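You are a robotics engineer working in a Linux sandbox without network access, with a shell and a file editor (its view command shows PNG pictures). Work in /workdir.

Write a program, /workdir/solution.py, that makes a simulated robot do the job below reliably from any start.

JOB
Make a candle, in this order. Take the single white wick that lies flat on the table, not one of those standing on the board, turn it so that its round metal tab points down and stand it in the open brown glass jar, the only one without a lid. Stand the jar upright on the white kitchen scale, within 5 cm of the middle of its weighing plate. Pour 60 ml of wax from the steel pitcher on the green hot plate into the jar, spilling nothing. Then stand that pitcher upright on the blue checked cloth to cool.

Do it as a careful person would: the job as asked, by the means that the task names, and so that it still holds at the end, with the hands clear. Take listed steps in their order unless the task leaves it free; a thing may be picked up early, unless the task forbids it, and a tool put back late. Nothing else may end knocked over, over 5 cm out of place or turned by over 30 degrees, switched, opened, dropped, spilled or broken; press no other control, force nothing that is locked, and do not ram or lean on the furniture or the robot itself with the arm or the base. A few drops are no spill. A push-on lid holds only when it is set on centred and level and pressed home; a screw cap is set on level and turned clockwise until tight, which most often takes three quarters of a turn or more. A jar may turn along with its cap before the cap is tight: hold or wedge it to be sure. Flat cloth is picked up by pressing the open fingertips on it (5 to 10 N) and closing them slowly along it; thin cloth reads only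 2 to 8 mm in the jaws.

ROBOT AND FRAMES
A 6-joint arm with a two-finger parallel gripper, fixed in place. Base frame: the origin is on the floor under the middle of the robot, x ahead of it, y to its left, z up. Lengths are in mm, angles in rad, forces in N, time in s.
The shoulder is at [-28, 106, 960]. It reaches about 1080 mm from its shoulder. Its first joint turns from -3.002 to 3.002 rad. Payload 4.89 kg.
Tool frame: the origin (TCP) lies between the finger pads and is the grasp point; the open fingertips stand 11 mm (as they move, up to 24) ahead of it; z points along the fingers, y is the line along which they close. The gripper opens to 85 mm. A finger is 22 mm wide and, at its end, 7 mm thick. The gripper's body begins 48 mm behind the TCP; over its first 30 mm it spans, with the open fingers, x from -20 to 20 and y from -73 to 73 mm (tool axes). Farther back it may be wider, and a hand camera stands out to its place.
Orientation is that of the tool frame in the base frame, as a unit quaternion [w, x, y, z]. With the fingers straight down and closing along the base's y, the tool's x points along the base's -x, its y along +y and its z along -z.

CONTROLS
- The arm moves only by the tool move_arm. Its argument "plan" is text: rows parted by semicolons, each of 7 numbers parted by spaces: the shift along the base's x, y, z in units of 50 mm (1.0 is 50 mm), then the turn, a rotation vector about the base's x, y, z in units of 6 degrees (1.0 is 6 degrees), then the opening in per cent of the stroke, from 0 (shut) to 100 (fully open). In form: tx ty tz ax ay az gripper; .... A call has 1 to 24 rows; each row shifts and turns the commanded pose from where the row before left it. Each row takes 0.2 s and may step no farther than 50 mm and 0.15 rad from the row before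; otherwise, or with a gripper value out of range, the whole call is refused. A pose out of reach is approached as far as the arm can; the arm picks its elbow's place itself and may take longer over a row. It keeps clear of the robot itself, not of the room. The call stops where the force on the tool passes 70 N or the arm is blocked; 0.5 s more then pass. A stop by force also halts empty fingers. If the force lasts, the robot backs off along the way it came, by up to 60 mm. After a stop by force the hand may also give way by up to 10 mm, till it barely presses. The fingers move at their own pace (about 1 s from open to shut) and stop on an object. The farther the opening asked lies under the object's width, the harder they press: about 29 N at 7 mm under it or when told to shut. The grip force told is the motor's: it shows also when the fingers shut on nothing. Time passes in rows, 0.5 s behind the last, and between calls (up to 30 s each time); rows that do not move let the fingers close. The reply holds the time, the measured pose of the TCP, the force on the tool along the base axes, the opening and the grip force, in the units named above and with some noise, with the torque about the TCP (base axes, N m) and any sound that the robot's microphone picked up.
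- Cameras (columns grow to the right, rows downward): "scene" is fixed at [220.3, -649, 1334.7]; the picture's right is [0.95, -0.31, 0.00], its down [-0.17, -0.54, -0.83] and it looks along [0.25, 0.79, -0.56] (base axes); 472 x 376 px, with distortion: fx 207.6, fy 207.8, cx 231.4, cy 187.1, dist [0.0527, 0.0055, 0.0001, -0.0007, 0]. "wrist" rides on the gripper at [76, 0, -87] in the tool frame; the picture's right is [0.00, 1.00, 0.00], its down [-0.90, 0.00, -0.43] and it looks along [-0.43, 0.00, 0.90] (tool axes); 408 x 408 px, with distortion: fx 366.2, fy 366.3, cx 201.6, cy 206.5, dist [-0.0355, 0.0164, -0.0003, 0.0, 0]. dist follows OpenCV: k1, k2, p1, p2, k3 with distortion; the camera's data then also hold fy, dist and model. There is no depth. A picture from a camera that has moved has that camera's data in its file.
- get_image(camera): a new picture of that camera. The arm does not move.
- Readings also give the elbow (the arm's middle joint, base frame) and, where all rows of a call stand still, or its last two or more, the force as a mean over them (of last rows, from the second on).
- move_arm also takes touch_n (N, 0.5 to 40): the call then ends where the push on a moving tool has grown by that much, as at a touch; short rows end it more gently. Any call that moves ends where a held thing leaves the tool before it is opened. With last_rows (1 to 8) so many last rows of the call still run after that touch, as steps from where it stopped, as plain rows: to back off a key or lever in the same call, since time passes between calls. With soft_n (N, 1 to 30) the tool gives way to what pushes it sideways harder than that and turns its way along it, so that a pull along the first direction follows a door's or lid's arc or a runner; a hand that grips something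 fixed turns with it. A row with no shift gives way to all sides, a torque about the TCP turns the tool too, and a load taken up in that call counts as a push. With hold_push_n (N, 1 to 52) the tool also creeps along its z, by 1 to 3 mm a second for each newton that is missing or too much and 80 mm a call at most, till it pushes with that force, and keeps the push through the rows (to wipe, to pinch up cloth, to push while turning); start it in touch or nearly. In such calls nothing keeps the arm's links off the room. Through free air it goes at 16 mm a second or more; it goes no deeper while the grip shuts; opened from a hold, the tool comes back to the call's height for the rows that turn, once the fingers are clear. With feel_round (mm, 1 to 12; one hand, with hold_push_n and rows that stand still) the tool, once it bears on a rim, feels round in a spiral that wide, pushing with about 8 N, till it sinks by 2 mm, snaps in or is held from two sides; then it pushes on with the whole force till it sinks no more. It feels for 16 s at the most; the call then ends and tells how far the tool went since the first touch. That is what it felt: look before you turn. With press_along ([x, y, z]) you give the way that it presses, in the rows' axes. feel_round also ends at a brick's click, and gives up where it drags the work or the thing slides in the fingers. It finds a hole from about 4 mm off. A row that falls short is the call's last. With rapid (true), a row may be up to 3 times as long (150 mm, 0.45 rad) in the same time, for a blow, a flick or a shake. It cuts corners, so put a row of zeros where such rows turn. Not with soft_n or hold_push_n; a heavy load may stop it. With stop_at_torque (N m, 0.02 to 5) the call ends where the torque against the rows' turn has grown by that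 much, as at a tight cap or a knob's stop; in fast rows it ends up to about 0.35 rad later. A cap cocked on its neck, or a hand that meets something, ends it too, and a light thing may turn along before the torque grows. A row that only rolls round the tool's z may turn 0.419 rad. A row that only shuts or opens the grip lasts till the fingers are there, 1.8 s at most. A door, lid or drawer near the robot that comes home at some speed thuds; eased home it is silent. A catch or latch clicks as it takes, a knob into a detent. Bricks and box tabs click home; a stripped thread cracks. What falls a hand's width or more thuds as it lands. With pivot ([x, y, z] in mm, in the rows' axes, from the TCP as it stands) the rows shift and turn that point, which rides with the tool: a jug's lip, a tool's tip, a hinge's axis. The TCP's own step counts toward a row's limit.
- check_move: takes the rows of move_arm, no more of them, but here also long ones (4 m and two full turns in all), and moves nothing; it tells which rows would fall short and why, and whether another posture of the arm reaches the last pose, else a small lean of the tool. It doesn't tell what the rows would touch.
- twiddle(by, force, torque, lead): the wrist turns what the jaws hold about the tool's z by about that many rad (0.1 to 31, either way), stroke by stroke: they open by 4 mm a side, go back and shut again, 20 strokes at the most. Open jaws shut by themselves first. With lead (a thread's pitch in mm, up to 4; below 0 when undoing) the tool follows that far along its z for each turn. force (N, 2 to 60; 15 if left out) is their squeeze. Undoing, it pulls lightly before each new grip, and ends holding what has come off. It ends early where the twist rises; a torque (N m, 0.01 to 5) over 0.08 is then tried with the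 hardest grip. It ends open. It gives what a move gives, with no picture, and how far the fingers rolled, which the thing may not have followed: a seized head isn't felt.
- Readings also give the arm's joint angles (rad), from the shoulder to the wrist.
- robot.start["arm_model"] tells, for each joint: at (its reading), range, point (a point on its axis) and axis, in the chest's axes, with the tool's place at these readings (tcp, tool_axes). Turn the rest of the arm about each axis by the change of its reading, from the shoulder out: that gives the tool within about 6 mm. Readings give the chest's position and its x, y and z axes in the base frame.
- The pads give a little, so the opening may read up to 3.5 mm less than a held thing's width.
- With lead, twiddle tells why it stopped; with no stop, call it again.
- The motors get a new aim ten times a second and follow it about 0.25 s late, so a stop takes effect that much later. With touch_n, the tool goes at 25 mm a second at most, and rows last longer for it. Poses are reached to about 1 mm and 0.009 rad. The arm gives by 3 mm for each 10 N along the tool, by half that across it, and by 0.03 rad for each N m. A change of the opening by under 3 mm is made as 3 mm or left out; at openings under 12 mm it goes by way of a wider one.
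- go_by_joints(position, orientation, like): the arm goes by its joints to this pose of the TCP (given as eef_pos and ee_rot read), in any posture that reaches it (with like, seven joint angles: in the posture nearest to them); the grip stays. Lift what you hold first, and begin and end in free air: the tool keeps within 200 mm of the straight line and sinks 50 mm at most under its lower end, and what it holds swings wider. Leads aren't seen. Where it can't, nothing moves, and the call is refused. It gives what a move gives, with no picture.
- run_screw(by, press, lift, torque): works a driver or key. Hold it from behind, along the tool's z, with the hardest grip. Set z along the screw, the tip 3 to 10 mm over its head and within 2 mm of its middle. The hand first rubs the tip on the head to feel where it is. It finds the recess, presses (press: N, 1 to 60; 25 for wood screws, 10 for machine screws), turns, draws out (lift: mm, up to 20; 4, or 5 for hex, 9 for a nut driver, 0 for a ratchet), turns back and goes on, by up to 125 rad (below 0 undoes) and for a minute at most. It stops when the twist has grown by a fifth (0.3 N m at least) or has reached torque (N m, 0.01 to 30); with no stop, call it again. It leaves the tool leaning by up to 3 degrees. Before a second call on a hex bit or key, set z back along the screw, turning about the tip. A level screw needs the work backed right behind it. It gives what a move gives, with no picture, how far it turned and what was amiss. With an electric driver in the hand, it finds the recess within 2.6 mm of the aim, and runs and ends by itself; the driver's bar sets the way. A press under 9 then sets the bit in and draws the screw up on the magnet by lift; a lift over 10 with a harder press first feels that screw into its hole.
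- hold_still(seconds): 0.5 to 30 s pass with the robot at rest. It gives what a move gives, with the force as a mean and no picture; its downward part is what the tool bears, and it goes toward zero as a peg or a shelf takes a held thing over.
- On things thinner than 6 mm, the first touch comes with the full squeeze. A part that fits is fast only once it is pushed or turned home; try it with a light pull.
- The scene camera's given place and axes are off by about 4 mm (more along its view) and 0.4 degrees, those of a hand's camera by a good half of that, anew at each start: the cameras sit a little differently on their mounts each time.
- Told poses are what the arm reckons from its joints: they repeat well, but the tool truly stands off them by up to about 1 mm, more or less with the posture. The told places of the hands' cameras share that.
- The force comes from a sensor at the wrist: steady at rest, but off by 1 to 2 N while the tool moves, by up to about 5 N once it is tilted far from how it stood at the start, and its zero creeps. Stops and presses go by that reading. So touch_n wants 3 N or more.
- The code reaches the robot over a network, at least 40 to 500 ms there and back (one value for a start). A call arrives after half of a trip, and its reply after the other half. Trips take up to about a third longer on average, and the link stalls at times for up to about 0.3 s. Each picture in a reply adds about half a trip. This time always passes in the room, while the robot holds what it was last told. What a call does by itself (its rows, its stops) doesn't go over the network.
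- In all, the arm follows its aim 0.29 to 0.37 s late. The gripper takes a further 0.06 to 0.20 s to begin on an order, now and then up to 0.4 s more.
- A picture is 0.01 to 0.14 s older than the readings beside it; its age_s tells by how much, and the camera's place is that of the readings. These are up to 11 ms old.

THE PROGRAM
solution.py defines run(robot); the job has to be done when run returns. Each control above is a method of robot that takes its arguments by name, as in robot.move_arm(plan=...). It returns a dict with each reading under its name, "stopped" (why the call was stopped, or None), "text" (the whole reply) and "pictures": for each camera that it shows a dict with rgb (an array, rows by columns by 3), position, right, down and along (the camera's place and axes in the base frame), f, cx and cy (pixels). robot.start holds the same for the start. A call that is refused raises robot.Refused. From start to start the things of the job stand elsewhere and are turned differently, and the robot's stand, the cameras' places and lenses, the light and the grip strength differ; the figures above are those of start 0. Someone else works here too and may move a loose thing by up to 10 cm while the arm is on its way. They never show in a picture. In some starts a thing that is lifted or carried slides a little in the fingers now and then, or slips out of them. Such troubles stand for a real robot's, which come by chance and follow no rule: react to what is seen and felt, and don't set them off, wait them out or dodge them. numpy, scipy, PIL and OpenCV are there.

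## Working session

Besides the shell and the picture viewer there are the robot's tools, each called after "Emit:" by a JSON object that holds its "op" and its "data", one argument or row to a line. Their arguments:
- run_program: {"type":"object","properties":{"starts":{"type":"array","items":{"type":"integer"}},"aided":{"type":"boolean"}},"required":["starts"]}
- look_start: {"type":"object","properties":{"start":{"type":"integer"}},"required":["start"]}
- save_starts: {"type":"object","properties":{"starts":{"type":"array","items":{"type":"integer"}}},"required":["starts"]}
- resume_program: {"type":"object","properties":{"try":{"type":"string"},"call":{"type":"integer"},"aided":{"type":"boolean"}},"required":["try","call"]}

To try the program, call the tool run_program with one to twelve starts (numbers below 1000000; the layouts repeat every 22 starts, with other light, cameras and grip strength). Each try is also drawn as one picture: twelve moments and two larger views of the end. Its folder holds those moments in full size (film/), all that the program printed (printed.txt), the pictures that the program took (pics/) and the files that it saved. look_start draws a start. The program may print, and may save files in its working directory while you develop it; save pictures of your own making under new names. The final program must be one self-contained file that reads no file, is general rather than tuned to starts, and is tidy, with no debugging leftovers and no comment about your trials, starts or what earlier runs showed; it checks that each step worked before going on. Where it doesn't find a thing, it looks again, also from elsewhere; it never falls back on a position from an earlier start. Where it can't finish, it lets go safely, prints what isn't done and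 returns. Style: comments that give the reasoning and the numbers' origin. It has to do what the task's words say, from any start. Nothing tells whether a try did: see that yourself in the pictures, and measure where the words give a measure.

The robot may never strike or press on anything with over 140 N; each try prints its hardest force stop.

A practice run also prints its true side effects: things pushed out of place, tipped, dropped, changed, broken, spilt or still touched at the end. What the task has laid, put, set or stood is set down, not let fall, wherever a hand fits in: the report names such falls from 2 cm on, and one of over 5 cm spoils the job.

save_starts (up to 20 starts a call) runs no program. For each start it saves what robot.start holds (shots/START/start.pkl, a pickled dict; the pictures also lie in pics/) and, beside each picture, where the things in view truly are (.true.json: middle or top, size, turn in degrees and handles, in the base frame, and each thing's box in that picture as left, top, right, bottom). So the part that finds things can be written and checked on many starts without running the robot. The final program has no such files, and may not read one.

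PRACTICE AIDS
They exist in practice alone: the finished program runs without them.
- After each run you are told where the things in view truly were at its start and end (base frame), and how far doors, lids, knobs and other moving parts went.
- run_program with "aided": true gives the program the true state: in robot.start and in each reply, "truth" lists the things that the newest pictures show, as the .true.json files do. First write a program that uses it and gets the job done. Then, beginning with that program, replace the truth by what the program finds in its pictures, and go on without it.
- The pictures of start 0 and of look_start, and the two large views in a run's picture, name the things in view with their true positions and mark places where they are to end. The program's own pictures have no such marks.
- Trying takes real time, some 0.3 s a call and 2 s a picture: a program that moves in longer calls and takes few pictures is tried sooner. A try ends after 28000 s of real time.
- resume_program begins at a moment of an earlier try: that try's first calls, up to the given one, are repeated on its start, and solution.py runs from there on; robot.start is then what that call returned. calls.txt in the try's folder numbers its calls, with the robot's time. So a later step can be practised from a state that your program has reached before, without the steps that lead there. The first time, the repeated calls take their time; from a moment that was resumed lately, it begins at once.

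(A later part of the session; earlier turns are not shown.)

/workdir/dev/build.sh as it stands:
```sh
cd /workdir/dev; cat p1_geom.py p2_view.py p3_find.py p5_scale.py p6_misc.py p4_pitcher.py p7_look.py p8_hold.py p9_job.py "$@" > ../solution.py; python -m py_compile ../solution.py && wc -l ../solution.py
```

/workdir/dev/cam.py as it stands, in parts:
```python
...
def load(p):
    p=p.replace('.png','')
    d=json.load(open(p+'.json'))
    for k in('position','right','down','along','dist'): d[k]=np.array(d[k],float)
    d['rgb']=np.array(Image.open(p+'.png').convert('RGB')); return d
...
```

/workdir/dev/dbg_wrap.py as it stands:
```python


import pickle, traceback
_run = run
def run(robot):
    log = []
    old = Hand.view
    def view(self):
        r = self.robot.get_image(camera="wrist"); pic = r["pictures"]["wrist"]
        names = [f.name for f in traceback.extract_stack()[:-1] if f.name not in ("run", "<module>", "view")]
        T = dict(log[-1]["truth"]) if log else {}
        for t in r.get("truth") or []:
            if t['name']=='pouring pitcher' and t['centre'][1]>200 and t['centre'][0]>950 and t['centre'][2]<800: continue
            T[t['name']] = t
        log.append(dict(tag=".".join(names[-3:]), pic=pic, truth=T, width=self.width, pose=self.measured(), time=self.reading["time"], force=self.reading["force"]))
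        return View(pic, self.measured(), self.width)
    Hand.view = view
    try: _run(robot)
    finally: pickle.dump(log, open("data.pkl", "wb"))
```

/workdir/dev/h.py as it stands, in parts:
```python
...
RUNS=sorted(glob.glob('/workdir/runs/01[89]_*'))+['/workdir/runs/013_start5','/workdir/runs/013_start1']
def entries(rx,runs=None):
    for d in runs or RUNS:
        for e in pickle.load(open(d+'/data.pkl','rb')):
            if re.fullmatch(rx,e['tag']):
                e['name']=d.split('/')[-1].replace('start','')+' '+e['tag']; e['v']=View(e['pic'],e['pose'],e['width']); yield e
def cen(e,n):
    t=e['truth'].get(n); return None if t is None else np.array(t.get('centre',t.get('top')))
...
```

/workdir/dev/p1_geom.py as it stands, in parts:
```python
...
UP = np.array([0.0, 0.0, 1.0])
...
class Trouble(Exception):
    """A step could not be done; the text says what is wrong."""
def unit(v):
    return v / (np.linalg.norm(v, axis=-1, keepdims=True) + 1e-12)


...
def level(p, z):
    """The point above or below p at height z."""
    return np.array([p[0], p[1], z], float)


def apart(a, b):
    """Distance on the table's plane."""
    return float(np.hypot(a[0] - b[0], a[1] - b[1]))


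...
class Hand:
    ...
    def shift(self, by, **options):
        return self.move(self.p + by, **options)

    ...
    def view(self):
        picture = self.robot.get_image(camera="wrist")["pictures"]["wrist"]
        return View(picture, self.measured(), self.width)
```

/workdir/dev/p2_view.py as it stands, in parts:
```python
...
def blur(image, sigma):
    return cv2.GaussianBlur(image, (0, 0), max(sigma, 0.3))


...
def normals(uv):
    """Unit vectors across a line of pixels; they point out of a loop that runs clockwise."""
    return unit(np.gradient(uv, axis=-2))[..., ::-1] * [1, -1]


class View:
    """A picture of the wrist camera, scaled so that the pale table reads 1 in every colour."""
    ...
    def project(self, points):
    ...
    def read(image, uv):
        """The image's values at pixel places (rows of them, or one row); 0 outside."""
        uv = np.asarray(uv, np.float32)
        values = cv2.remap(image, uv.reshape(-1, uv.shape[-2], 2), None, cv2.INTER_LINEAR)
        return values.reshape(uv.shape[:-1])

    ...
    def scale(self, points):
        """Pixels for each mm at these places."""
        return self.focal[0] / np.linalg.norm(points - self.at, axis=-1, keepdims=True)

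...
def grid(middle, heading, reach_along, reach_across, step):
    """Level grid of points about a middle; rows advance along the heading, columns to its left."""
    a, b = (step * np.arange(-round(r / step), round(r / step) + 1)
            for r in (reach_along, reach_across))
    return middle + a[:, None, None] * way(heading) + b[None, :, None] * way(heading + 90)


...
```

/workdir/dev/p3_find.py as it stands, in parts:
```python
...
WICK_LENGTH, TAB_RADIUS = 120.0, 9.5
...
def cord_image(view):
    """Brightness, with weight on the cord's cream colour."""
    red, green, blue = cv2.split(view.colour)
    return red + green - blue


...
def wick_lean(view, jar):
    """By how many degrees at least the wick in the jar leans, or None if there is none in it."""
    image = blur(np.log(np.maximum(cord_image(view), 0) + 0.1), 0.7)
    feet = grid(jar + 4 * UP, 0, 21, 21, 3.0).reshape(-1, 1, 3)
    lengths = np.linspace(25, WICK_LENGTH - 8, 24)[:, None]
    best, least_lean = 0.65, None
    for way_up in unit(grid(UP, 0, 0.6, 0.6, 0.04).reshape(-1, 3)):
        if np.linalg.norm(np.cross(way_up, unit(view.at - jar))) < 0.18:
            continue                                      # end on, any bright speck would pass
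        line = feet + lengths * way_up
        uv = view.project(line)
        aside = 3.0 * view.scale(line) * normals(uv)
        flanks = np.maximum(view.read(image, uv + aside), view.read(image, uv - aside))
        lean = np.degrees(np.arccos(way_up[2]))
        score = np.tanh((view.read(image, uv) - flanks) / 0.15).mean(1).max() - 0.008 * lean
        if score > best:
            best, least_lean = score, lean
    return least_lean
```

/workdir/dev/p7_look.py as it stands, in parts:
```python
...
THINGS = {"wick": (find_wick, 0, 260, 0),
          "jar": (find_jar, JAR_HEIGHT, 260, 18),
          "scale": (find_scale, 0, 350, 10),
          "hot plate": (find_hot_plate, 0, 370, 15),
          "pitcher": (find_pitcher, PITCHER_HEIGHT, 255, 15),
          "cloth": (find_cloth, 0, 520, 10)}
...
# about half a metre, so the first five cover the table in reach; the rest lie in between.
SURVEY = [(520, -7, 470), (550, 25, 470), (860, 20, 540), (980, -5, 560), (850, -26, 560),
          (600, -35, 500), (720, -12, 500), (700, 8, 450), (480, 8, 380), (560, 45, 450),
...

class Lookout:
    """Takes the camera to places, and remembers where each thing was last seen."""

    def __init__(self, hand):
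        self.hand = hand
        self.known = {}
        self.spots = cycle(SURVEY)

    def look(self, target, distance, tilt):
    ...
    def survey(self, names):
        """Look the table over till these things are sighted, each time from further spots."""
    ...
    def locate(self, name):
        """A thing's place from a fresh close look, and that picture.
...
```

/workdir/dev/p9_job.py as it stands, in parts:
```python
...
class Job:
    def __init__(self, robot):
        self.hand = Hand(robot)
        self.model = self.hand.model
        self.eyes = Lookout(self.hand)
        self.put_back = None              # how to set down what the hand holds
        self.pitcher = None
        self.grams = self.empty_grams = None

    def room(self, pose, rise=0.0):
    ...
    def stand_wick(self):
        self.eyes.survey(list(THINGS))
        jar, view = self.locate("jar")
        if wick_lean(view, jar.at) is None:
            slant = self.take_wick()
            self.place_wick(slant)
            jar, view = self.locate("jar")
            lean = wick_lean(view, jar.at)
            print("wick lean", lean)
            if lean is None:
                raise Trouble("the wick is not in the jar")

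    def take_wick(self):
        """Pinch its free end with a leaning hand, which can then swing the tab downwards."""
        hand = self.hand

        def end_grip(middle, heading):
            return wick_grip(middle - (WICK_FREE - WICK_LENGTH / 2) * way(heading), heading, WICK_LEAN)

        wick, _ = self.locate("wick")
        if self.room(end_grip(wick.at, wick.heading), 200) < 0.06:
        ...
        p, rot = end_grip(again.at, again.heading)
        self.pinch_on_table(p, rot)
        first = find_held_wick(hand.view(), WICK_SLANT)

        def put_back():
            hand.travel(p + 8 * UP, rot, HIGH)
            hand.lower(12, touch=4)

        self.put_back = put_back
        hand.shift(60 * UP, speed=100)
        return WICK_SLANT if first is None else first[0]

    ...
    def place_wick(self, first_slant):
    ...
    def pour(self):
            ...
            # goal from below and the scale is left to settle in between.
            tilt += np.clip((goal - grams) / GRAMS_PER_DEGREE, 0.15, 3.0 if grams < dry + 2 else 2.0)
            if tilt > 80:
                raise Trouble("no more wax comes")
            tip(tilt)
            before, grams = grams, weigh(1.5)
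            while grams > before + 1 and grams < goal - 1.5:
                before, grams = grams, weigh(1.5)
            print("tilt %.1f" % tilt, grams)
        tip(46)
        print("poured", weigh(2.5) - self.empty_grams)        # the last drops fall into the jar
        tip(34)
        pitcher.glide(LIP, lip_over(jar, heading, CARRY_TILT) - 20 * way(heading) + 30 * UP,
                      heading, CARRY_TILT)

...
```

```bash
cd /workdir; python - <<'E'
import pickle
for i,e in enumerate(pickle.load(open('runs/025_start0/data.pkl','rb'))): print(i,e['tag'],round(e['time']),end=' | ')
E
cat > dev/idx.py <<'E'
import pickle,sys,numpy as np
from PIL import Image,ImageDraw
# idx.py cols scale run:i,j,k ...
cols,sc=int(sys.argv[1]),float(sys.argv[2]);ims=[]
for a in sys.argv[3:]:
    d,ii=a.split(':'); L=pickle.load(open('/workdir/runs/'+d+'/data.pkl','rb'))
    for k in (eval('['+ii+']')):
        e=L[k]; i=Image.fromarray(e['pic']['rgb']);i=i.resize((int(i.width*sc),int(i.height*sc)),Image.LANCZOS)
        ImageDraw.Draw(i).text((2,2),'%s %d %s'%(d,k,e['tag'][-24:]),fill=(255,0,0));ims.append(i)
w,h=ims[0].size;W=Image.new('RGB',(w*min(cols,len(ims)),h*((len(ims)+cols-1)//cols)))
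for k,i in enumerate(ims):W.paste(i,(w*(k%cols),h*(k//cols)))
W.save('/workdir/pics/m.png')
E
python dev/idx.py 4 1 025_start0:5,7,8,12 025_start4:5,7,8,12
```

```text
0 stand_wick.survey.look 4 | 1 stand_wick.survey.look 12 | 2 stand_wick.survey.look 20 | 3 stand_wick.survey.look 24 | 4 stand_wick.survey.look 27 | 5 locate.locate.look 34 | 6 locate.locate.look 39 | 7 locate.locate.look 45 | 8 _run_code.jar_to_scale.move_jar 53 | 9 locate.locate.look 64 | 10 locate.locate.look 69 | 11 locate.locate.look 71 | 12 _run_code.jar_to_scale.move_jar 79 | 13 locate.locate.look 106 | 14 locate.locate.look 108 | 15 locate.locate.look 114 | 16 locate.locate.look 143 | 17 _run_code.pour.take_pitcher 147 | 18 pour.take_pitcher.__init__ 152 | 19 take_pitcher.lift.watch 158 | 20 _run_code.pour.watch 158 | 21 pour.carry.watch 165 | 22 pour.carry.watch 170 | 23 pour.weigh.watch 180 | 24 pour.weigh.watch 184 | 25 pour.weigh.watch 188 | 26 pour.weigh.watch 192 | 27 pour.weigh.watch 197 | 28 pour.weigh.watch 201 | 29 pour.weigh.watch 205 | 30 pour.weigh.watch 210 | 31 pour.weigh.watch 212 | 32 pour.weigh.watch 215 | 33 pour.weigh.watch 218 | 34 pour.weigh.watch 220 | 35 pour.weigh.watch 224 | 36 pour.weigh.watch 227 | 37 pour.weigh.watch 230 | 38 pour.weigh.watch 232 | 39 pour.weigh.watch 235 | 40 pour.weigh.watch 238 | 41 pour.weigh.watch 242 | 42 pour.weigh.watch 244 | 43 pour.weigh.watch 247 | 44 pour.weigh.watch 251 | 45 pour.weigh.watch 256 | 46 pour.weigh.watch 262 | 47 pitcher_to_cloth.carry.watch 275 | 48 pitcher_to_cloth.carry.watch 281 | 49 pitcher_to_cloth.set_down.watch 287 | 50 pitcher_to_cloth.set_down.watch 292 | 51 locate.locate.look 304 | 
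```

View /workdir/pics/m.png

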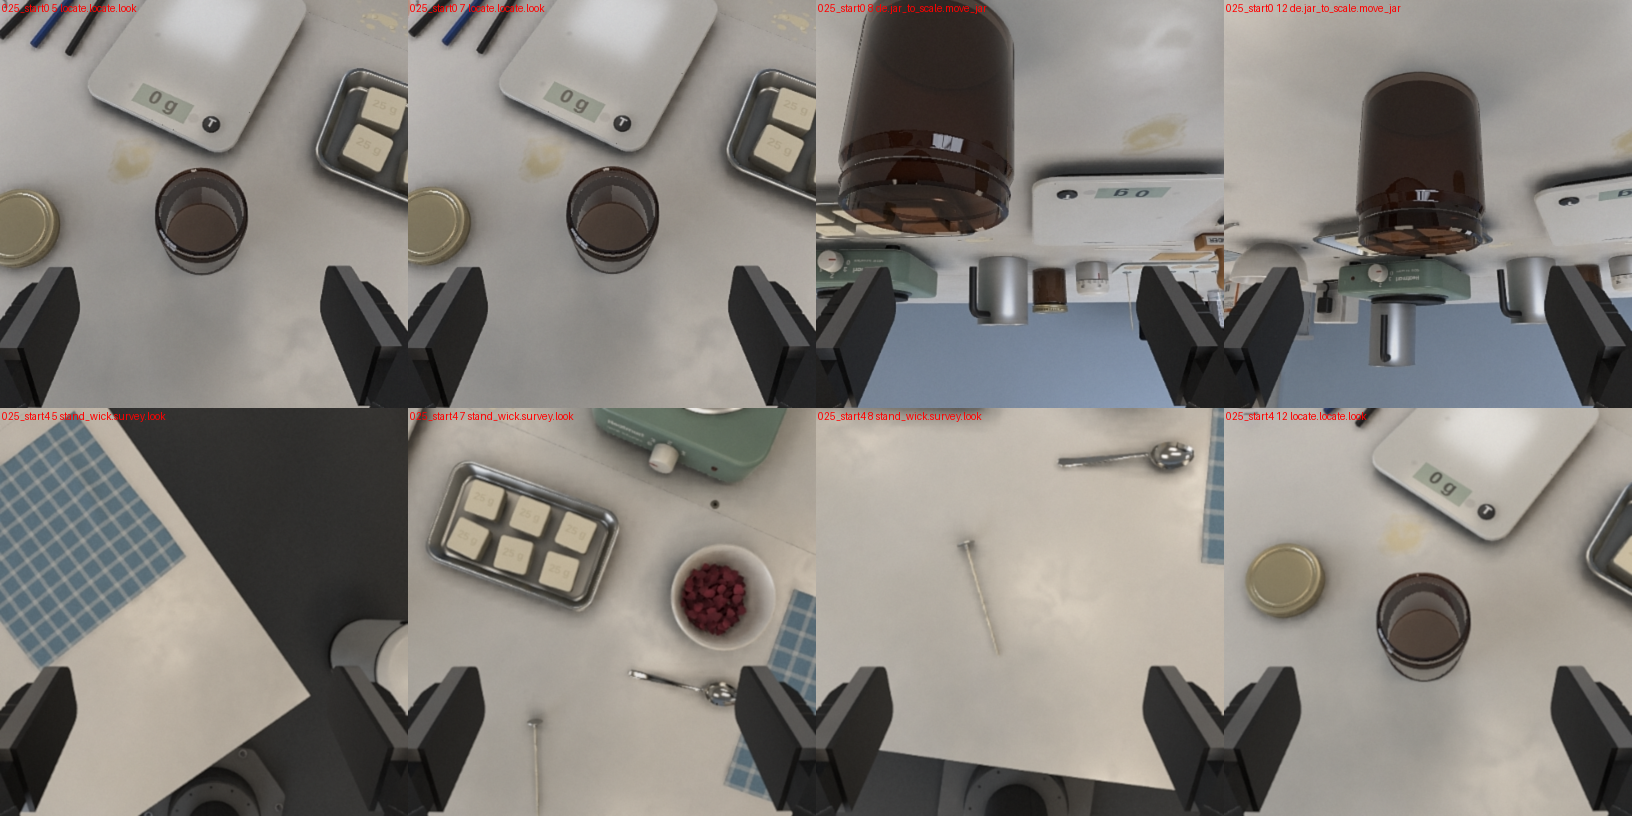

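```bash
cd /workdir; cat > dev/moves.py <<'E'
import pickle,sys,numpy as np
for d in sys.argv[1:]:
    last={}; print(d)
    for i,e in enumerate(pickle.load(open(d+'/data.pkl','rb'))):
        for n in ('waxed wick','candle jar','kitchen scale pan','cleaning cloth'):
            t=e['truth'].get(n)
            if t:
                c=np.array(t.get('centre',t.get('top')))
                if n in last and np.abs(c-last[n]).max()>3: print('  ',i,e['tag'][-25:],round(e['time']),n,last[n],c,'tcp',e['pose'][0].round())
                last[n]=c
E
python dev/moves.py runs/025_*; python dev/moves.py runs/019_start4; python dev/idx.py 5 .8 025_start4:0,1,2,3,4,6,9,10,11,13; cat > dev/t19.py <<'E'
exec(open('/workdir/dev/h.py').read())
def wl(view, jar):
    raw=cord_image(view); image = blur(np.log(np.maximum(raw, 0) + 0.1), 0.7)
    feet = grid(jar + 4 * UP, 0, 21, 21, 3.0).reshape(-1, 1, 3)
    lengths = np.linspace(25, WICK_LENGTH - 8, 24)[:, None]
    best=(0,)
    for way_up in unit(grid(UP, 0, 0.6, 0.6, 0.04).reshape(-1, 3)):
        if np.linalg.norm(np.cross(way_up, unit(view.at - jar))) < 0.18: continue
        line = feet + lengths * way_up
        uv = view.project(line)
        aside = 3.0 * view.scale(line) * normals(uv)
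        flanks = np.maximum(view.read(image, uv + aside), view.read(image, uv - aside))
        lean = np.degrees(np.arccos(way_up[2]))
        s = np.tanh((view.read(image, uv) - flanks) / 0.15).mean(1) - 0.008 * lean; k=s.argmax()
        if s[k] > best[0]: best=(s[k],lean,np.median(view.read(raw,uv[k])),np.median(view.read(view.yellowness,uv[k])),np.median(view.read(image, uv[k]) - flanks[k]),apart(feet[k,0],jar))
    return np.round(best,2)
for e in entries('jar_wick_top|scale_jar',RUNS[1::3]):
    j=level(cen(e,'candle jar'),758 if e['tag']=='scale_jar' else 740); print(e['name'],wl(e['v'],j))
for d,ii in (('025_start0',(5,14)),('025_start4',(12,))):
    L=pickle.load(open('runs/'+d+'/data.pkl','rb'))
    for i in ii:
        e=L[i]; j=cen(e,'candle jar')-[0,0,43]; print(d,i,wl(View(e['pic'],e['pose'],e['width']),j))
E
python dev/t19.py
```

```text
runs/025_start0
   8 ode.jar_to_scale.move_jar 53 candle jar [622. 293. 783.] [564. 258. 783.] tcp [550. 298. 866.]
   13 locate.locate.look 106 candle jar [564. 258. 783.] [852. 395. 801.] tcp [774. 343. 988.]
runs/025_start4
   13 ode.jar_to_scale.move_jar 63 candle jar [583. 405. 783.] [533. 372. 783.] tcp [518. 385. 866.]
   14 locate.locate.look 73 candle jar [533. 372. 783.] [509. 357. 783.] tcp [782. 437. 988.]
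   18 locate.locate.look 114 candle jar [509. 357. 783.] [850. 491. 801.] tcp [782. 438. 988.]
runs/019_start4
   9 wick_held 39 waxed wick [545. 106. 745.] [545. 106. 805.] tcp [500.  86. 825.]
   10 jar_wick_far 47 waxed wick [545. 106. 805.] [513. 405. 947.] tcp [ 524.  405. 1000.]
   11 jar_wick_above 49 waxed wick [513. 405. 947.] [582. 406. 907.] tcp [559. 405. 955.]
   12 wick_touch 56 waxed wick [582. 406. 907.] [582. 405. 805.] tcp [558. 405. 853.]
018_2 jar_wick_top [0.97 3.24 0.94 0.03 0.55 4.24]
018_2 scale_jar [ 0.86  4.57  0.87  0.06  0.33 15.3 ]
019_10 jar_wick_top [0.97 0.   0.78 0.04 0.32 4.24]
019_14 jar_wick_top [0.87 3.24 1.02 0.03 0.22 3.  ]
019_14 scale_jar [0.84 6.84 1.03 0.04 0.28 0.  ]
019_4 jar_wick_top [0.93 0.   0.84 0.03 0.29 3.  ]
019_9 jar_wick_top [0.97 2.29 0.89 0.04 0.42 9.  ]
019_9 scale_jar [0.98 0.   0.88 0.07 0.33 3.  ]
025_start0 5 [8.700e-01 1.153e+01 5.000e-01 2.000e-02 3.500e-01 2.184e+01]
025_start0 14 [ 0.83 11.31  0.55  0.03  0.43 21.63]
025_start4 12 [ 0.87 11.31  0.53  0.03  0.34 19.21]
```

View /workdir/pics/m.png

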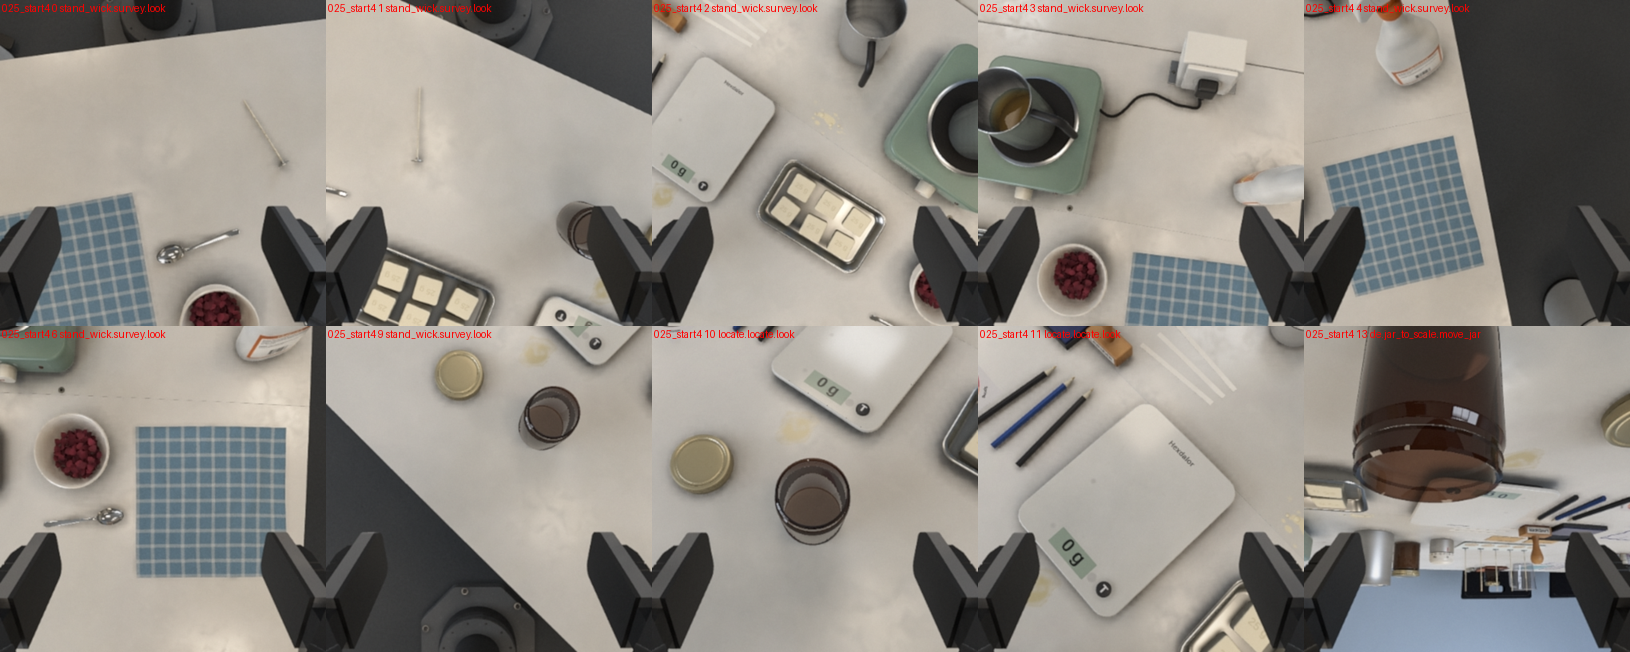

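```bash
cd /workdir; python - <<'E'
s=open('dev/p3_find.py').read()
s=s.replace('''    image = blur(np.log(np.maximum(cord_image(view), 0) + 0.1), 0.7)
    feet''','''    # Streaks in the glass are half as bright as the table, the cord nearly as bright.
    image = np.log(np.maximum(blur(cord_image(view), 0.7), 0.62))
    feet''')
s=s.replace("- flanks) / 0.15).mean(1).max()","- flanks) / 0.1).mean(1).max()")
s=s.replace("best, least_lean = 0.65, None","best, least_lean = 0.55, None")
open('dev/p3_find.py','w').write(s)
s=open('dev/p7_look.py').read()
a=s.index("SURVEY = "); b=s.index("class Lookout")
s=s[:a]+'''SURVEY = [(530, -3, 470), (600, 22, 500), (820, 25, 540), (1040, -2, 560), (840, -26, 560),
          (600, -35, 500), (780, 0, 500), (450, 10, 380), (560, 42, 450), (850, 40, 500),
          (1020, 12, 520), (1000, -16, 520)]


'''+s[b:]
open('dev/p7_look.py','w').write(s)
s=open('dev/p9_job.py').read()
a=s.index("        self.eyes.survey(list(THINGS))"); b=s.index("    def take_wick")
s=s[:a]+'''        self.eyes.survey(list(THINGS))
        jar, view = self.locate("jar")
        if self.wick_taken and wick_lean(view, jar.at) is not None:
            return
        self.place_wick(self.take_wick())
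        jar, view = self.locate("jar")
        lean = wick_lean(view, jar.at)
        print("wick lean", lean)
        if lean is None:
            raise Trouble("the wick is not in the jar")

'''+s[b:]
s=s.replace("        self.pitcher = None\n        self.grams =","        self.pitcher = None\n        self.wick_taken = False\n        self.grams =")
s=s.replace("        self.put_back = put_back\n        hand.shift(60 * UP, speed=100)","        self.put_back, self.wick_taken = put_back, True\n        hand.shift(60 * UP, speed=100)")
open('dev/p9_job.py','w').write(s)
s=open('dev/dbg_wrap.py').read()
s=s.replace('''_run = run
''','''_run = run
import builtins
def print(*a):
    def f(x):
        if isinstance(x, Sighting): return "S(%s h%.0f s%.2f)" % (np.round(x.at).astype(int), x.heading, x.score)
        if isinstance(x, np.ndarray): return str(np.round(x, 1))
        if isinstance(x, (float, np.floating)): return "%.1f" % x
        return str(x)
    builtins.print(*map(f, a), end=" | ")
''')
open('dev/dbg_wrap.py','w').write(s)
s=open('dev/p9_job.py').read()
s=s.replace('''            print("tilt %.1f" % tilt, grams)''','''            grams > dry and print(tilt, grams)''')
open('dev/p9_job.py','w').write(s)
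E
cat > dev/t19.py <<'E'
exec(open('/workdir/dev/h.py').read())
for e in entries('jar_wick_top|scale_jar',RUNS[1::2]):
    j=level(cen(e,'candle jar'),758 if e['tag']=='scale_jar' else 740); print(e['name'],wick_lean(e['v'],j))
for d,ii in (('025_start0',(5,14)),('025_start4',(12,))):
    L=pickle.load(open('runs/'+d+'/data.pkl','rb'))
    for i in ii:
        e=L[i]; j=cen(e,'candle jar')-[0,0,43]; print(d,i,wick_lean(View(e['pic'],e['pose'],e['width']),j))
E
python dev/t19.py; sh dev/build.sh dbg_wrap.py
```

```text
018_2 jar_wick_top 3.2376881472404113
018_2 scale_jar 6.842773413105015
018_5 jar_wick_top 2.290610044070033
018_5 scale_jar 8.103207011311657e-05
019_12 jar_wick_top 8.103207011311657e-05
019_12 scale_jar 8.103207011311657e-05
019_14 jar_wick_top 3.2376881472404113
019_14 scale_jar 2.290610044070033
019_2 jar_wick_top 3.2376881472404113
019_2 scale_jar 8.103207011311657e-05
019_7 jar_wick_top 8.103207011311657e-05
019_7 scale_jar 4.5739212606149
019_9 jar_wick_top 2.290610044070033
019_9 scale_jar 8.103207011311657e-05
013_1 jar_wick_top 8.103207011311657e-05
013_1 scale_jar 4.5739212606149
025_start0 5 None
025_start0 14 None
025_start4 12 None
1480 ../solution.py
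```

Emit:
{"op": "run_program", "data": {
  "starts": [0,4,8,11],
  "aided": true
}}

```text
start 0: the program ran to its end; ended at 319 s after 168 calls; force stops 0; side effects: none; picture: runs/026_start0/film.png
truly, at the start (base frame, mm): waxed wick middle [545.0, 6.0, 745.0], turned -90.0 degrees; candle jar middle [622.0, 293.0, 783.0], turned -77.0 degrees; kitchen scale pan top [828.0, 390.0, 758.0], turned -90.0 degrees; pouring pitcher middle [1051.0, -19.0, 871.0], turned -17.0 degrees; cleaning cloth middle [750.0, -337.0, 741.0], its own corners [[615.0, -215.0, 741.0], [629.0, -471.0, 741.0], [884.0, -460.0, 741.0], [873.0, -201.0, 742.0]], 100% lying open
truly, at the end (base frame, mm): candle jar middle [850.0, 391.0, 801.0], turned -48.0 degrees; kitchen scale pan top [828.0, 390.0, 758.0], turned -90.0 degrees; pouring pitcher middle [732.0, -333.0, 798.0], turned 5.0 degrees; cleaning cloth middle [750.0, -337.0, 741.0], its own corners [[615.0, -215.0, 741.0], [629.0, -471.0, 741.0], [884.0, -460.0, 741.0], [873.0, -201.0, 742.0]], 100% lying open; teaspoon middle [710.0, -120.0, 747.0], turned -80.0 degrees
truly, parts that move: kitchen scale tare button slides from 0 (shut) to 2 (open) mm: -0 at the start, -0 to -0 on the way, -0 at the end; heat dial turns from 0 (shut) to 150 (open) degrees: 0 at the start, 0 to 0 on the way, 0 at the end
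wick 48.5 [48.3 -0.2] | wick touch 853.6 | wick lean 2.3 | jar S([849 392 758] h0 s0.95) S([829 392 758] h0 s0.80) 196 0.0 | turn S([1072  -25  814] h-20 s0.68) -1 -55 0 | pour heading 79.0 17.1 | jar again S([848 391 758] h0 s0.84) | 60.0 210 | 62.0 231 | 63.6 246 | 63.9 250 | poured 55 | cloth [ 755.8 -331.2  740. ] S([ 751 -326  740] h0 s0.25) 4.5 | end S([ 756 -331  740] h0 s0.56) S([ 753 -328  741] h5 s0.62) | The candle is made. |

start 4: the program ran to its end; ended at 358 s after 201 calls; force stops 0; side effects: none; picture: runs/026_start4/film.png
truly, at the start (base frame, mm): waxed wick middle [545.0, 106.0, 745.0], turned -90.0 degrees; candle jar middle [583.0, 405.0, 783.0], turned 79.0 degrees; kitchen scale pan top [828.0, 490.0, 758.0], turned -90.0 degrees; pouring pitcher middle [1059.0, 86.0, 871.0], turned 82.0 degrees; cleaning cloth middle [750.0, -237.0, 741.0], its own corners [[615.0, -115.0, 741.0], [629.0, -371.0, 741.0], [884.0, -360.0, 741.0], [873.0, -101.0, 742.0]], 100% lying open; teaspoon middle [710.0, -20.0, 747.0], turned -80.0 degrees; petal bowl middle [820.0, -10.0, 768.0], turned -90.0 degrees; soy wax block middle [778.0, 172.0, 751.0], turned -84.0 degrees
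truly, at the end (base frame, mm): candle jar middle [848.0, 491.0, 801.0], turned 93.0 degrees; kitchen scale pan top [828.0, 490.0, 758.0], turned -90.0 degrees; pouring pitcher middle [731.0, -238.0, 798.0], turned 7.0 degrees; cleaning cloth middle [750.0, -237.0, 741.0], its own corners [[615.0, -115.0, 741.0], [629.0, -370.0, 741.0], [884.0, -360.0, 741.0], [873.0, -101.0, 742.0]], 100% lying open; teaspoon middle [710.0, -20.0, 747.0], turned -80.0 degrees
truly, parts that move: kitchen scale tare button slides from 0 (shut) to 2 (open) mm: -0 at the start, -0 to -0 on the way, -0 at the end; heat dial turns from 0 (shut) to 150 (open) degrees: 0 at the start, 0 to 0 on the way, 0 at the end
Trouble (stand the wick in the jar): the jar was not where it had been seen | wick 49.7 [48. -1.] | wick touch 849.2 | wick lean 0.0 | jar S([850 491 758] h0 s0.90) S([831 490 758] h-0 s0.83) 196 3.2 | turn S([1063  110  814] h82 s0.79) 1 45 5 | pour heading 78.5 15.8 | jar again S([850 492 758] h0 s0.77) | 57.0 234 | 58.3 249 | poured 54 | cloth [ 759.  -234.2  740. ] S([ 759 -234  740] h0 s0.37) 6.5 | end S([ 759 -234  740] h0 s0.58) S([ 757 -236  741] h7 s0.67) | The candle is made. |

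start 8: the program ran to its end; ended at 228 s after 135 calls; force stops 0; side effects: none; picture: runs/026_start8/film.png
truly, at the start (base frame, mm): waxed wick middle [545.0, 56.0, 745.0], turned -90.0 degrees; candle jar middle [544.0, 235.0, 783.0], turned 34.0 degrees; kitchen scale pan top [828.0, 440.0, 758.0], turned -90.0 degrees; pouring pitcher middle [1048.0, 58.0, 871.0], turned -122.0 degrees; cleaning cloth middle [750.0, -287.0, 741.0], its own corners [[615.0, -165.0, 741.0], [629.0, -421.0, 741.0], [884.0, -410.0, 741.0], [873.0, -151.0, 742.0]], 100% lying open
truly, at the end (base frame, mm): waxed wick middle [844.0, 435.0, 823.0], turned 157.0 degrees; candle jar middle [846.0, 438.0, 801.0], turned 97.0 degrees; kitchen scale pan top [828.0, 440.0, 758.0], turned -90.0 degrees; pouring pitcher middle [1048.0, 58.0, 871.0], turned -122.0 degrees; cleaning cloth middle [750.0, -287.0, 741.0], its own corners [[615.0, -165.0, 741.0], [629.0, -421.0, 741.0], [884.0, -410.0, 741.0], [873.0, -151.0, 742.0]], 100% lying open; kitchen scale tare button middle [724.0, 385.0, 759.0], slid to -0.0 (shut 0.0, open 2.0); kitchen scale middle [810.0, 440.0, 749.0], turned -90.0 degrees; soy wax block middle [772.0, 238.0, 751.0], turned -93.0 degrees; soy wax block middle [822.0, 238.0, 751.0], turned -86.0 degrees; soy wax block middle [775.0, 180.0, 751.0], turned -82.0 degrees; soy wax block middle [825.0, 180.0, 751.0], turned -88.0 degrees; wax tray middle [800.0, 180.0, 749.0], turned -87.0 degrees; pen middle [811.0, 580.0, 744.0], turned 6.0 degrees; soy wax block middle [778.0, 122.0, 751.0], turned -84.0 degrees; pen middle [803.0, 616.0, 744.0], turned 1.0 degrees; soy wax block middle [828.0, 122.0, 751.0], turned -90.0 degrees
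truly, parts that move: kitchen scale tare button slides from 0 (shut) to 2 (open) mm: -0 at the start, -0 to -0 on the way, -0 at the end; heat dial turns from 0 (shut) to 150 (open) degrees: 0 at the start, 0 to 0 on the way, 0 at the end
wick 50.2 [48.3  2.8] | wick touch 851.0 | wick lean 0.0 | Trouble (stand the jar on the scale): the jar could not be made out | Trouble (stand the jar on the scale): the jar could not be made out | Trouble (stand the jar on the scale): the jar could not be made out | Not done: stand the jar on the scale; pour 60 ml of wax; stand the pitcher on the cloth |

start 11: the program ran to its end; ended at 385 s after 223 calls; force stops 0; side effects: none; picture: runs/026_start11/film.png
truly, at the start (base frame, mm): waxed wick middle [495.0, 106.0, 745.0], turned -90.0 degrees; candle jar middle [434.0, 240.0, 783.0], turned 116.0 degrees; kitchen scale pan top [778.0, 490.0, 758.0], turned -90.0 degrees; pouring pitcher middle [1040.0, 90.0, 871.0], turned -139.0 degrees; cleaning cloth middle [700.0, -237.0, 741.0], its own corners [[565.0, -115.0, 741.0], [579.0, -371.0, 741.0], [834.0, -360.0, 741.0], [823.0, -101.0, 742.0]], 100% lying open; kitchen scale tare button middle [674.0, 435.0, 759.0], slid to -0.0 (shut 0.0, open 2.0)
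truly, at the end (base frame, mm): candle jar middle [802.0, 495.0, 801.0], turned 177.0 degrees; kitchen scale pan top [778.0, 490.0, 758.0], turned -90.0 degrees; pouring pitcher middle [682.0, -230.0, 798.0], turned 6.0 degrees; cleaning cloth middle [700.0, -237.0, 741.0], its own corners [[565.0, -115.0, 741.0], [579.0, -371.0, 741.0], [834.0, -360.0, 741.0], [823.0, -101.0, 742.0]], 100% lying open; teaspoon middle [660.0, -20.0, 747.0], turned -80.0 degrees; petal bowl middle [770.0, -10.0, 768.0], turned -90.0 degrees; spray bottle trigger middle [992.0, -355.0, 965.0], turned to -0.0 degrees (shut 0.0, open 20.0)
truly, parts that move: kitchen scale tare button slides from 0 (shut) to 2 (open) mm: -0 at the start, -0 to -0 on the way, -0 at the end; heat dial turns from 0 (shut) to 150 (open) degrees: 0 at the start, 0 to 0 on the way, 0 at the end; spray bottle trigger turns from 0 (shut) to 20 (open) degrees: -0 at the start, -0 to -0 on the way, -0 at the end
wick 49.3 [48.5 -4. ] | wick touch 849.8 | wick lean 2.3 | Trouble (stand the jar on the scale): the arm stopped short: out of reach | jar S([802 498 758] h0 s0.92) S([779 493 758] h-0 s0.81) 196 0.0 | turn S([1023   78  814] h-138 s0.76) -1 50 -60 | turn S([1000  128  814] h108 s0.76) -1 -30 -60 | turn S([999 129 814] h80 s0.79) -1 35 0 | pour heading 80.5 13.5 | jar again S([800 497 758] h0 s0.85) | 60.0 210 | 62.0 232 | 63.5 249 | poured 54 | cloth [ 706.6 -228.8  740. ] S([ 707 -229  740] h0 s0.26) 5.5 | end S([ 707 -229  740] h0 s0.58) S([ 709 -223  741] h6 s0.69) | The candle is made. |
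```

```bash
cd /workdir; python dev/moves.py runs/026_*| grep -v "waxed wick"; cat > dev/ls.py <<'E'
import pickle,sys
for d in sys.argv[1:]:
    print(d,' '.join('%d:%s'%(i,'.'.join(x for x in e['tag'].split('.') if x not in('_run_code','look','watch'))) for i,e in enumerate(pickle.load(open('/workdir/runs/'+d+'/data.pkl','rb'))) if 'weigh' not in e['tag']))
E
python dev/ls.py 026_start4 026_start8 026_start11; cut -c1-150 runs/026_start11/calls.txt | sed -n 50,85p
```

```text
runs/026_start0
   15 locate.locate.look 128 candle jar [622. 293. 783.] [850. 391. 801.] tcp [778. 342. 988.]
runs/026_start11
   19 locate.locate.look 162 candle jar [434. 240. 783.] [802. 495. 801.] tcp [734. 440. 988.]
runs/026_start4
   25 locate.locate.look 190 candle jar [583. 405. 783.] [848. 491. 801.] tcp [782. 438. 988.]
runs/026_start8
   19 locate.locate.look 151 candle jar [544. 235. 783.] [846. 438. 801.] tcp [775. 387. 988.]
026_start4 0:stand_wick.survey 1:stand_wick.survey 2:stand_wick.survey 3:stand_wick.survey 4:stand_wick.survey 5:locate.locate 6:locate.locate 7:stand_wick.take_wick 8:stand_wick.take_wick 9:stand_wick.place_wick 10:place_wick.locate 11:stand_wick.place_wick 12:place_wick.locate 13:stand_wick.place_wick 14:place_wick.locate 15:locate.locate 16:locate.locate 17:stand_wick.take_wick 18:stand_wick.take_wick 19:stand_wick.place_wick 20:stand_wick.place_wick 21:locate.locate 22:locate.locate 23:locate.locate 24:jar_to_scale.move_jar 25:locate.locate 26:locate.locate 27:locate.locate 28:locate.locate 29:pour.take_pitcher 30:pour.take_pitcher.__init__ 31:take_pitcher.lift 32:pour 33:pour.carry 34:pour.carry 52:pitcher_to_cloth.carry 53:pitcher_to_cloth.carry 54:pitcher_to_cloth.set_down 55:pitcher_to_cloth.set_down 56:locate.locate
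026_start8 0:stand_wick.survey 1:stand_wick.survey 2:stand_wick.survey 3:stand_wick.survey 4:stand_wick.survey 5:locate.locate 6:locate.locate 7:stand_wick.take_wick 8:stand_wick.take_wick 9:stand_wick.place_wick 10:stand_wick.place_wick 11:locate.locate 12:locate.locate 13:locate.locate 14:locate.locate 15:locate.locate 16:locate.locate 17:locate.locate 18:jar_to_scale.move_jar 19:locate.locate 20:locate.locate 21:locate.locate 22:locate.locate 23:locate.locate 24:locate.locate 25:locate.locate 26:locate.locate 27:locate.locate 28:locate.locate 29:locate.locate 30:locate.locate 31:locate.locate 32:locate.locate 33:locate.locate 34:locate.locate 35:locate.locate 36:locate.locate 37:locate.locate 38:locate.locate 39:locate.locate 40:locate.locate 41:locate.locate 42:locate.locate
026_start11 0:stand_wick.survey 1:stand_wick.survey 2:stand_wick.survey 3:stand_wick.survey 4:stand_wick.survey 5:locate.locate 6:locate.locate 7:stand_wick.take_wick.turn_wick 8:locate.locate 9:stand_wick.take_wick 10:stand_wick.take_wick 11:stand_wick.place_wick 12:stand_wick.place_wick 13:locate.locate 14:locate.locate 15:locate.locate 16:locate.locate 17:locate.locate 18:jar_to_scale.move_jar 19:locate.locate 20:locate.locate 21:locate.locate 22:locate.locate 23:locate.locate 24:locate.locate 25:pour.take_pitcher 26:pour.take_pitcher.__init__ 27:take_pitcher.lift 28:pour 29:pour.carry 30:pour.carry 53:pitcher_to_cloth.carry 54:pitcher_to_cloth.carry 55:pitcher_to_cloth.set_down 56:pitcher_to_cloth.set_down 57:locate.locate
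50 94.5 s move_arm
51 96.1 s move_arm
52 99.6 s move_arm
53 99.6 s get_image
54 101.3 s move_arm
55 106.4 s move_arm
56 107.2 s move_arm
57 107.3 s get_image
58 108.7 s move_arm
59 111.8 s move_arm
60 112.8 s move_arm
61 112.8 s get_image
62 114.0 s move_arm
63 115.0 s move_arm
64 116.4 s hold_still
65 117.4 s move_arm
66 120.5 s move_arm
67 121.3 s move_arm
68 121.4 s get_image
69 122.8 s move_arm
70 125.8 s move_arm
71 126.9 s move_arm
72 126.9 s get_image
73 127.8 s move_arm
74 133.3 s move_arm
75 134.8 s move_arm
76 136.0 s move_arm
77 136.0 s get_image
78 138.4 s move_arm
79 140.8 s move_arm
80 142.9 s move_arm
81 148.3 s move_arm
82 151.6 s move_arm
83 153.1 s move_arm
84 155.1 s move_arm
85 156.4 s move_arm
```

```bash
cd /workdir; ls; ls dev; ls runs | tail -20; wc -l dev/p*.py
```

```text
__pycache__
dev
pics
runs
shots
solution.py
start0
tab.py
tab2.py
base.py
build.sh
cam.py
collect.py
dbg.py
dbg_wrap.py
exp1.py
exp1d.py
exp2.py
exp3.py
h.py
idx.py
kin.py
last.sh
ls.py
m1.py
m2.py
m3.py
mkglyph.py
mkglyph2.py
mont.py
moves.py
p1_geom.py
p2_view.py
p3_find.py
p4_pitcher.py
p5_scale.py
p6_misc.py
p7_look.py
p8_hold.py
p9_job.py
show.py
t0.py
t1.py
t10.py
t11.py
t12.py
t13.py
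t14.py
t15.py
t16.py
t17.py
t18.py
t19.py
t2.py
t3.py
t4.py
t5.py
t6.py
t7.py
t8.py
t9.py
tags.py
turnplan.py
019_start12
019_start13
019_start14
019_start15
019_start2
019_start4
019_start7
019_start8
019_start9
020_start8
021_start8
022_start8
023_start8
024_start8
025_start0
025_start4
026_start0
026_start11
026_start4
026_start8
  239 dev/p1_geom.py
  144 dev/p2_view.py
  182 dev/p3_find.py
  103 dev/p4_pitcher.py
   86 dev/p5_scale.py
   31 dev/p6_misc.py
   92 dev/p7_look.py
  131 dev/p8_hold.py
  445 dev/p9_job.py
 1453 total
```

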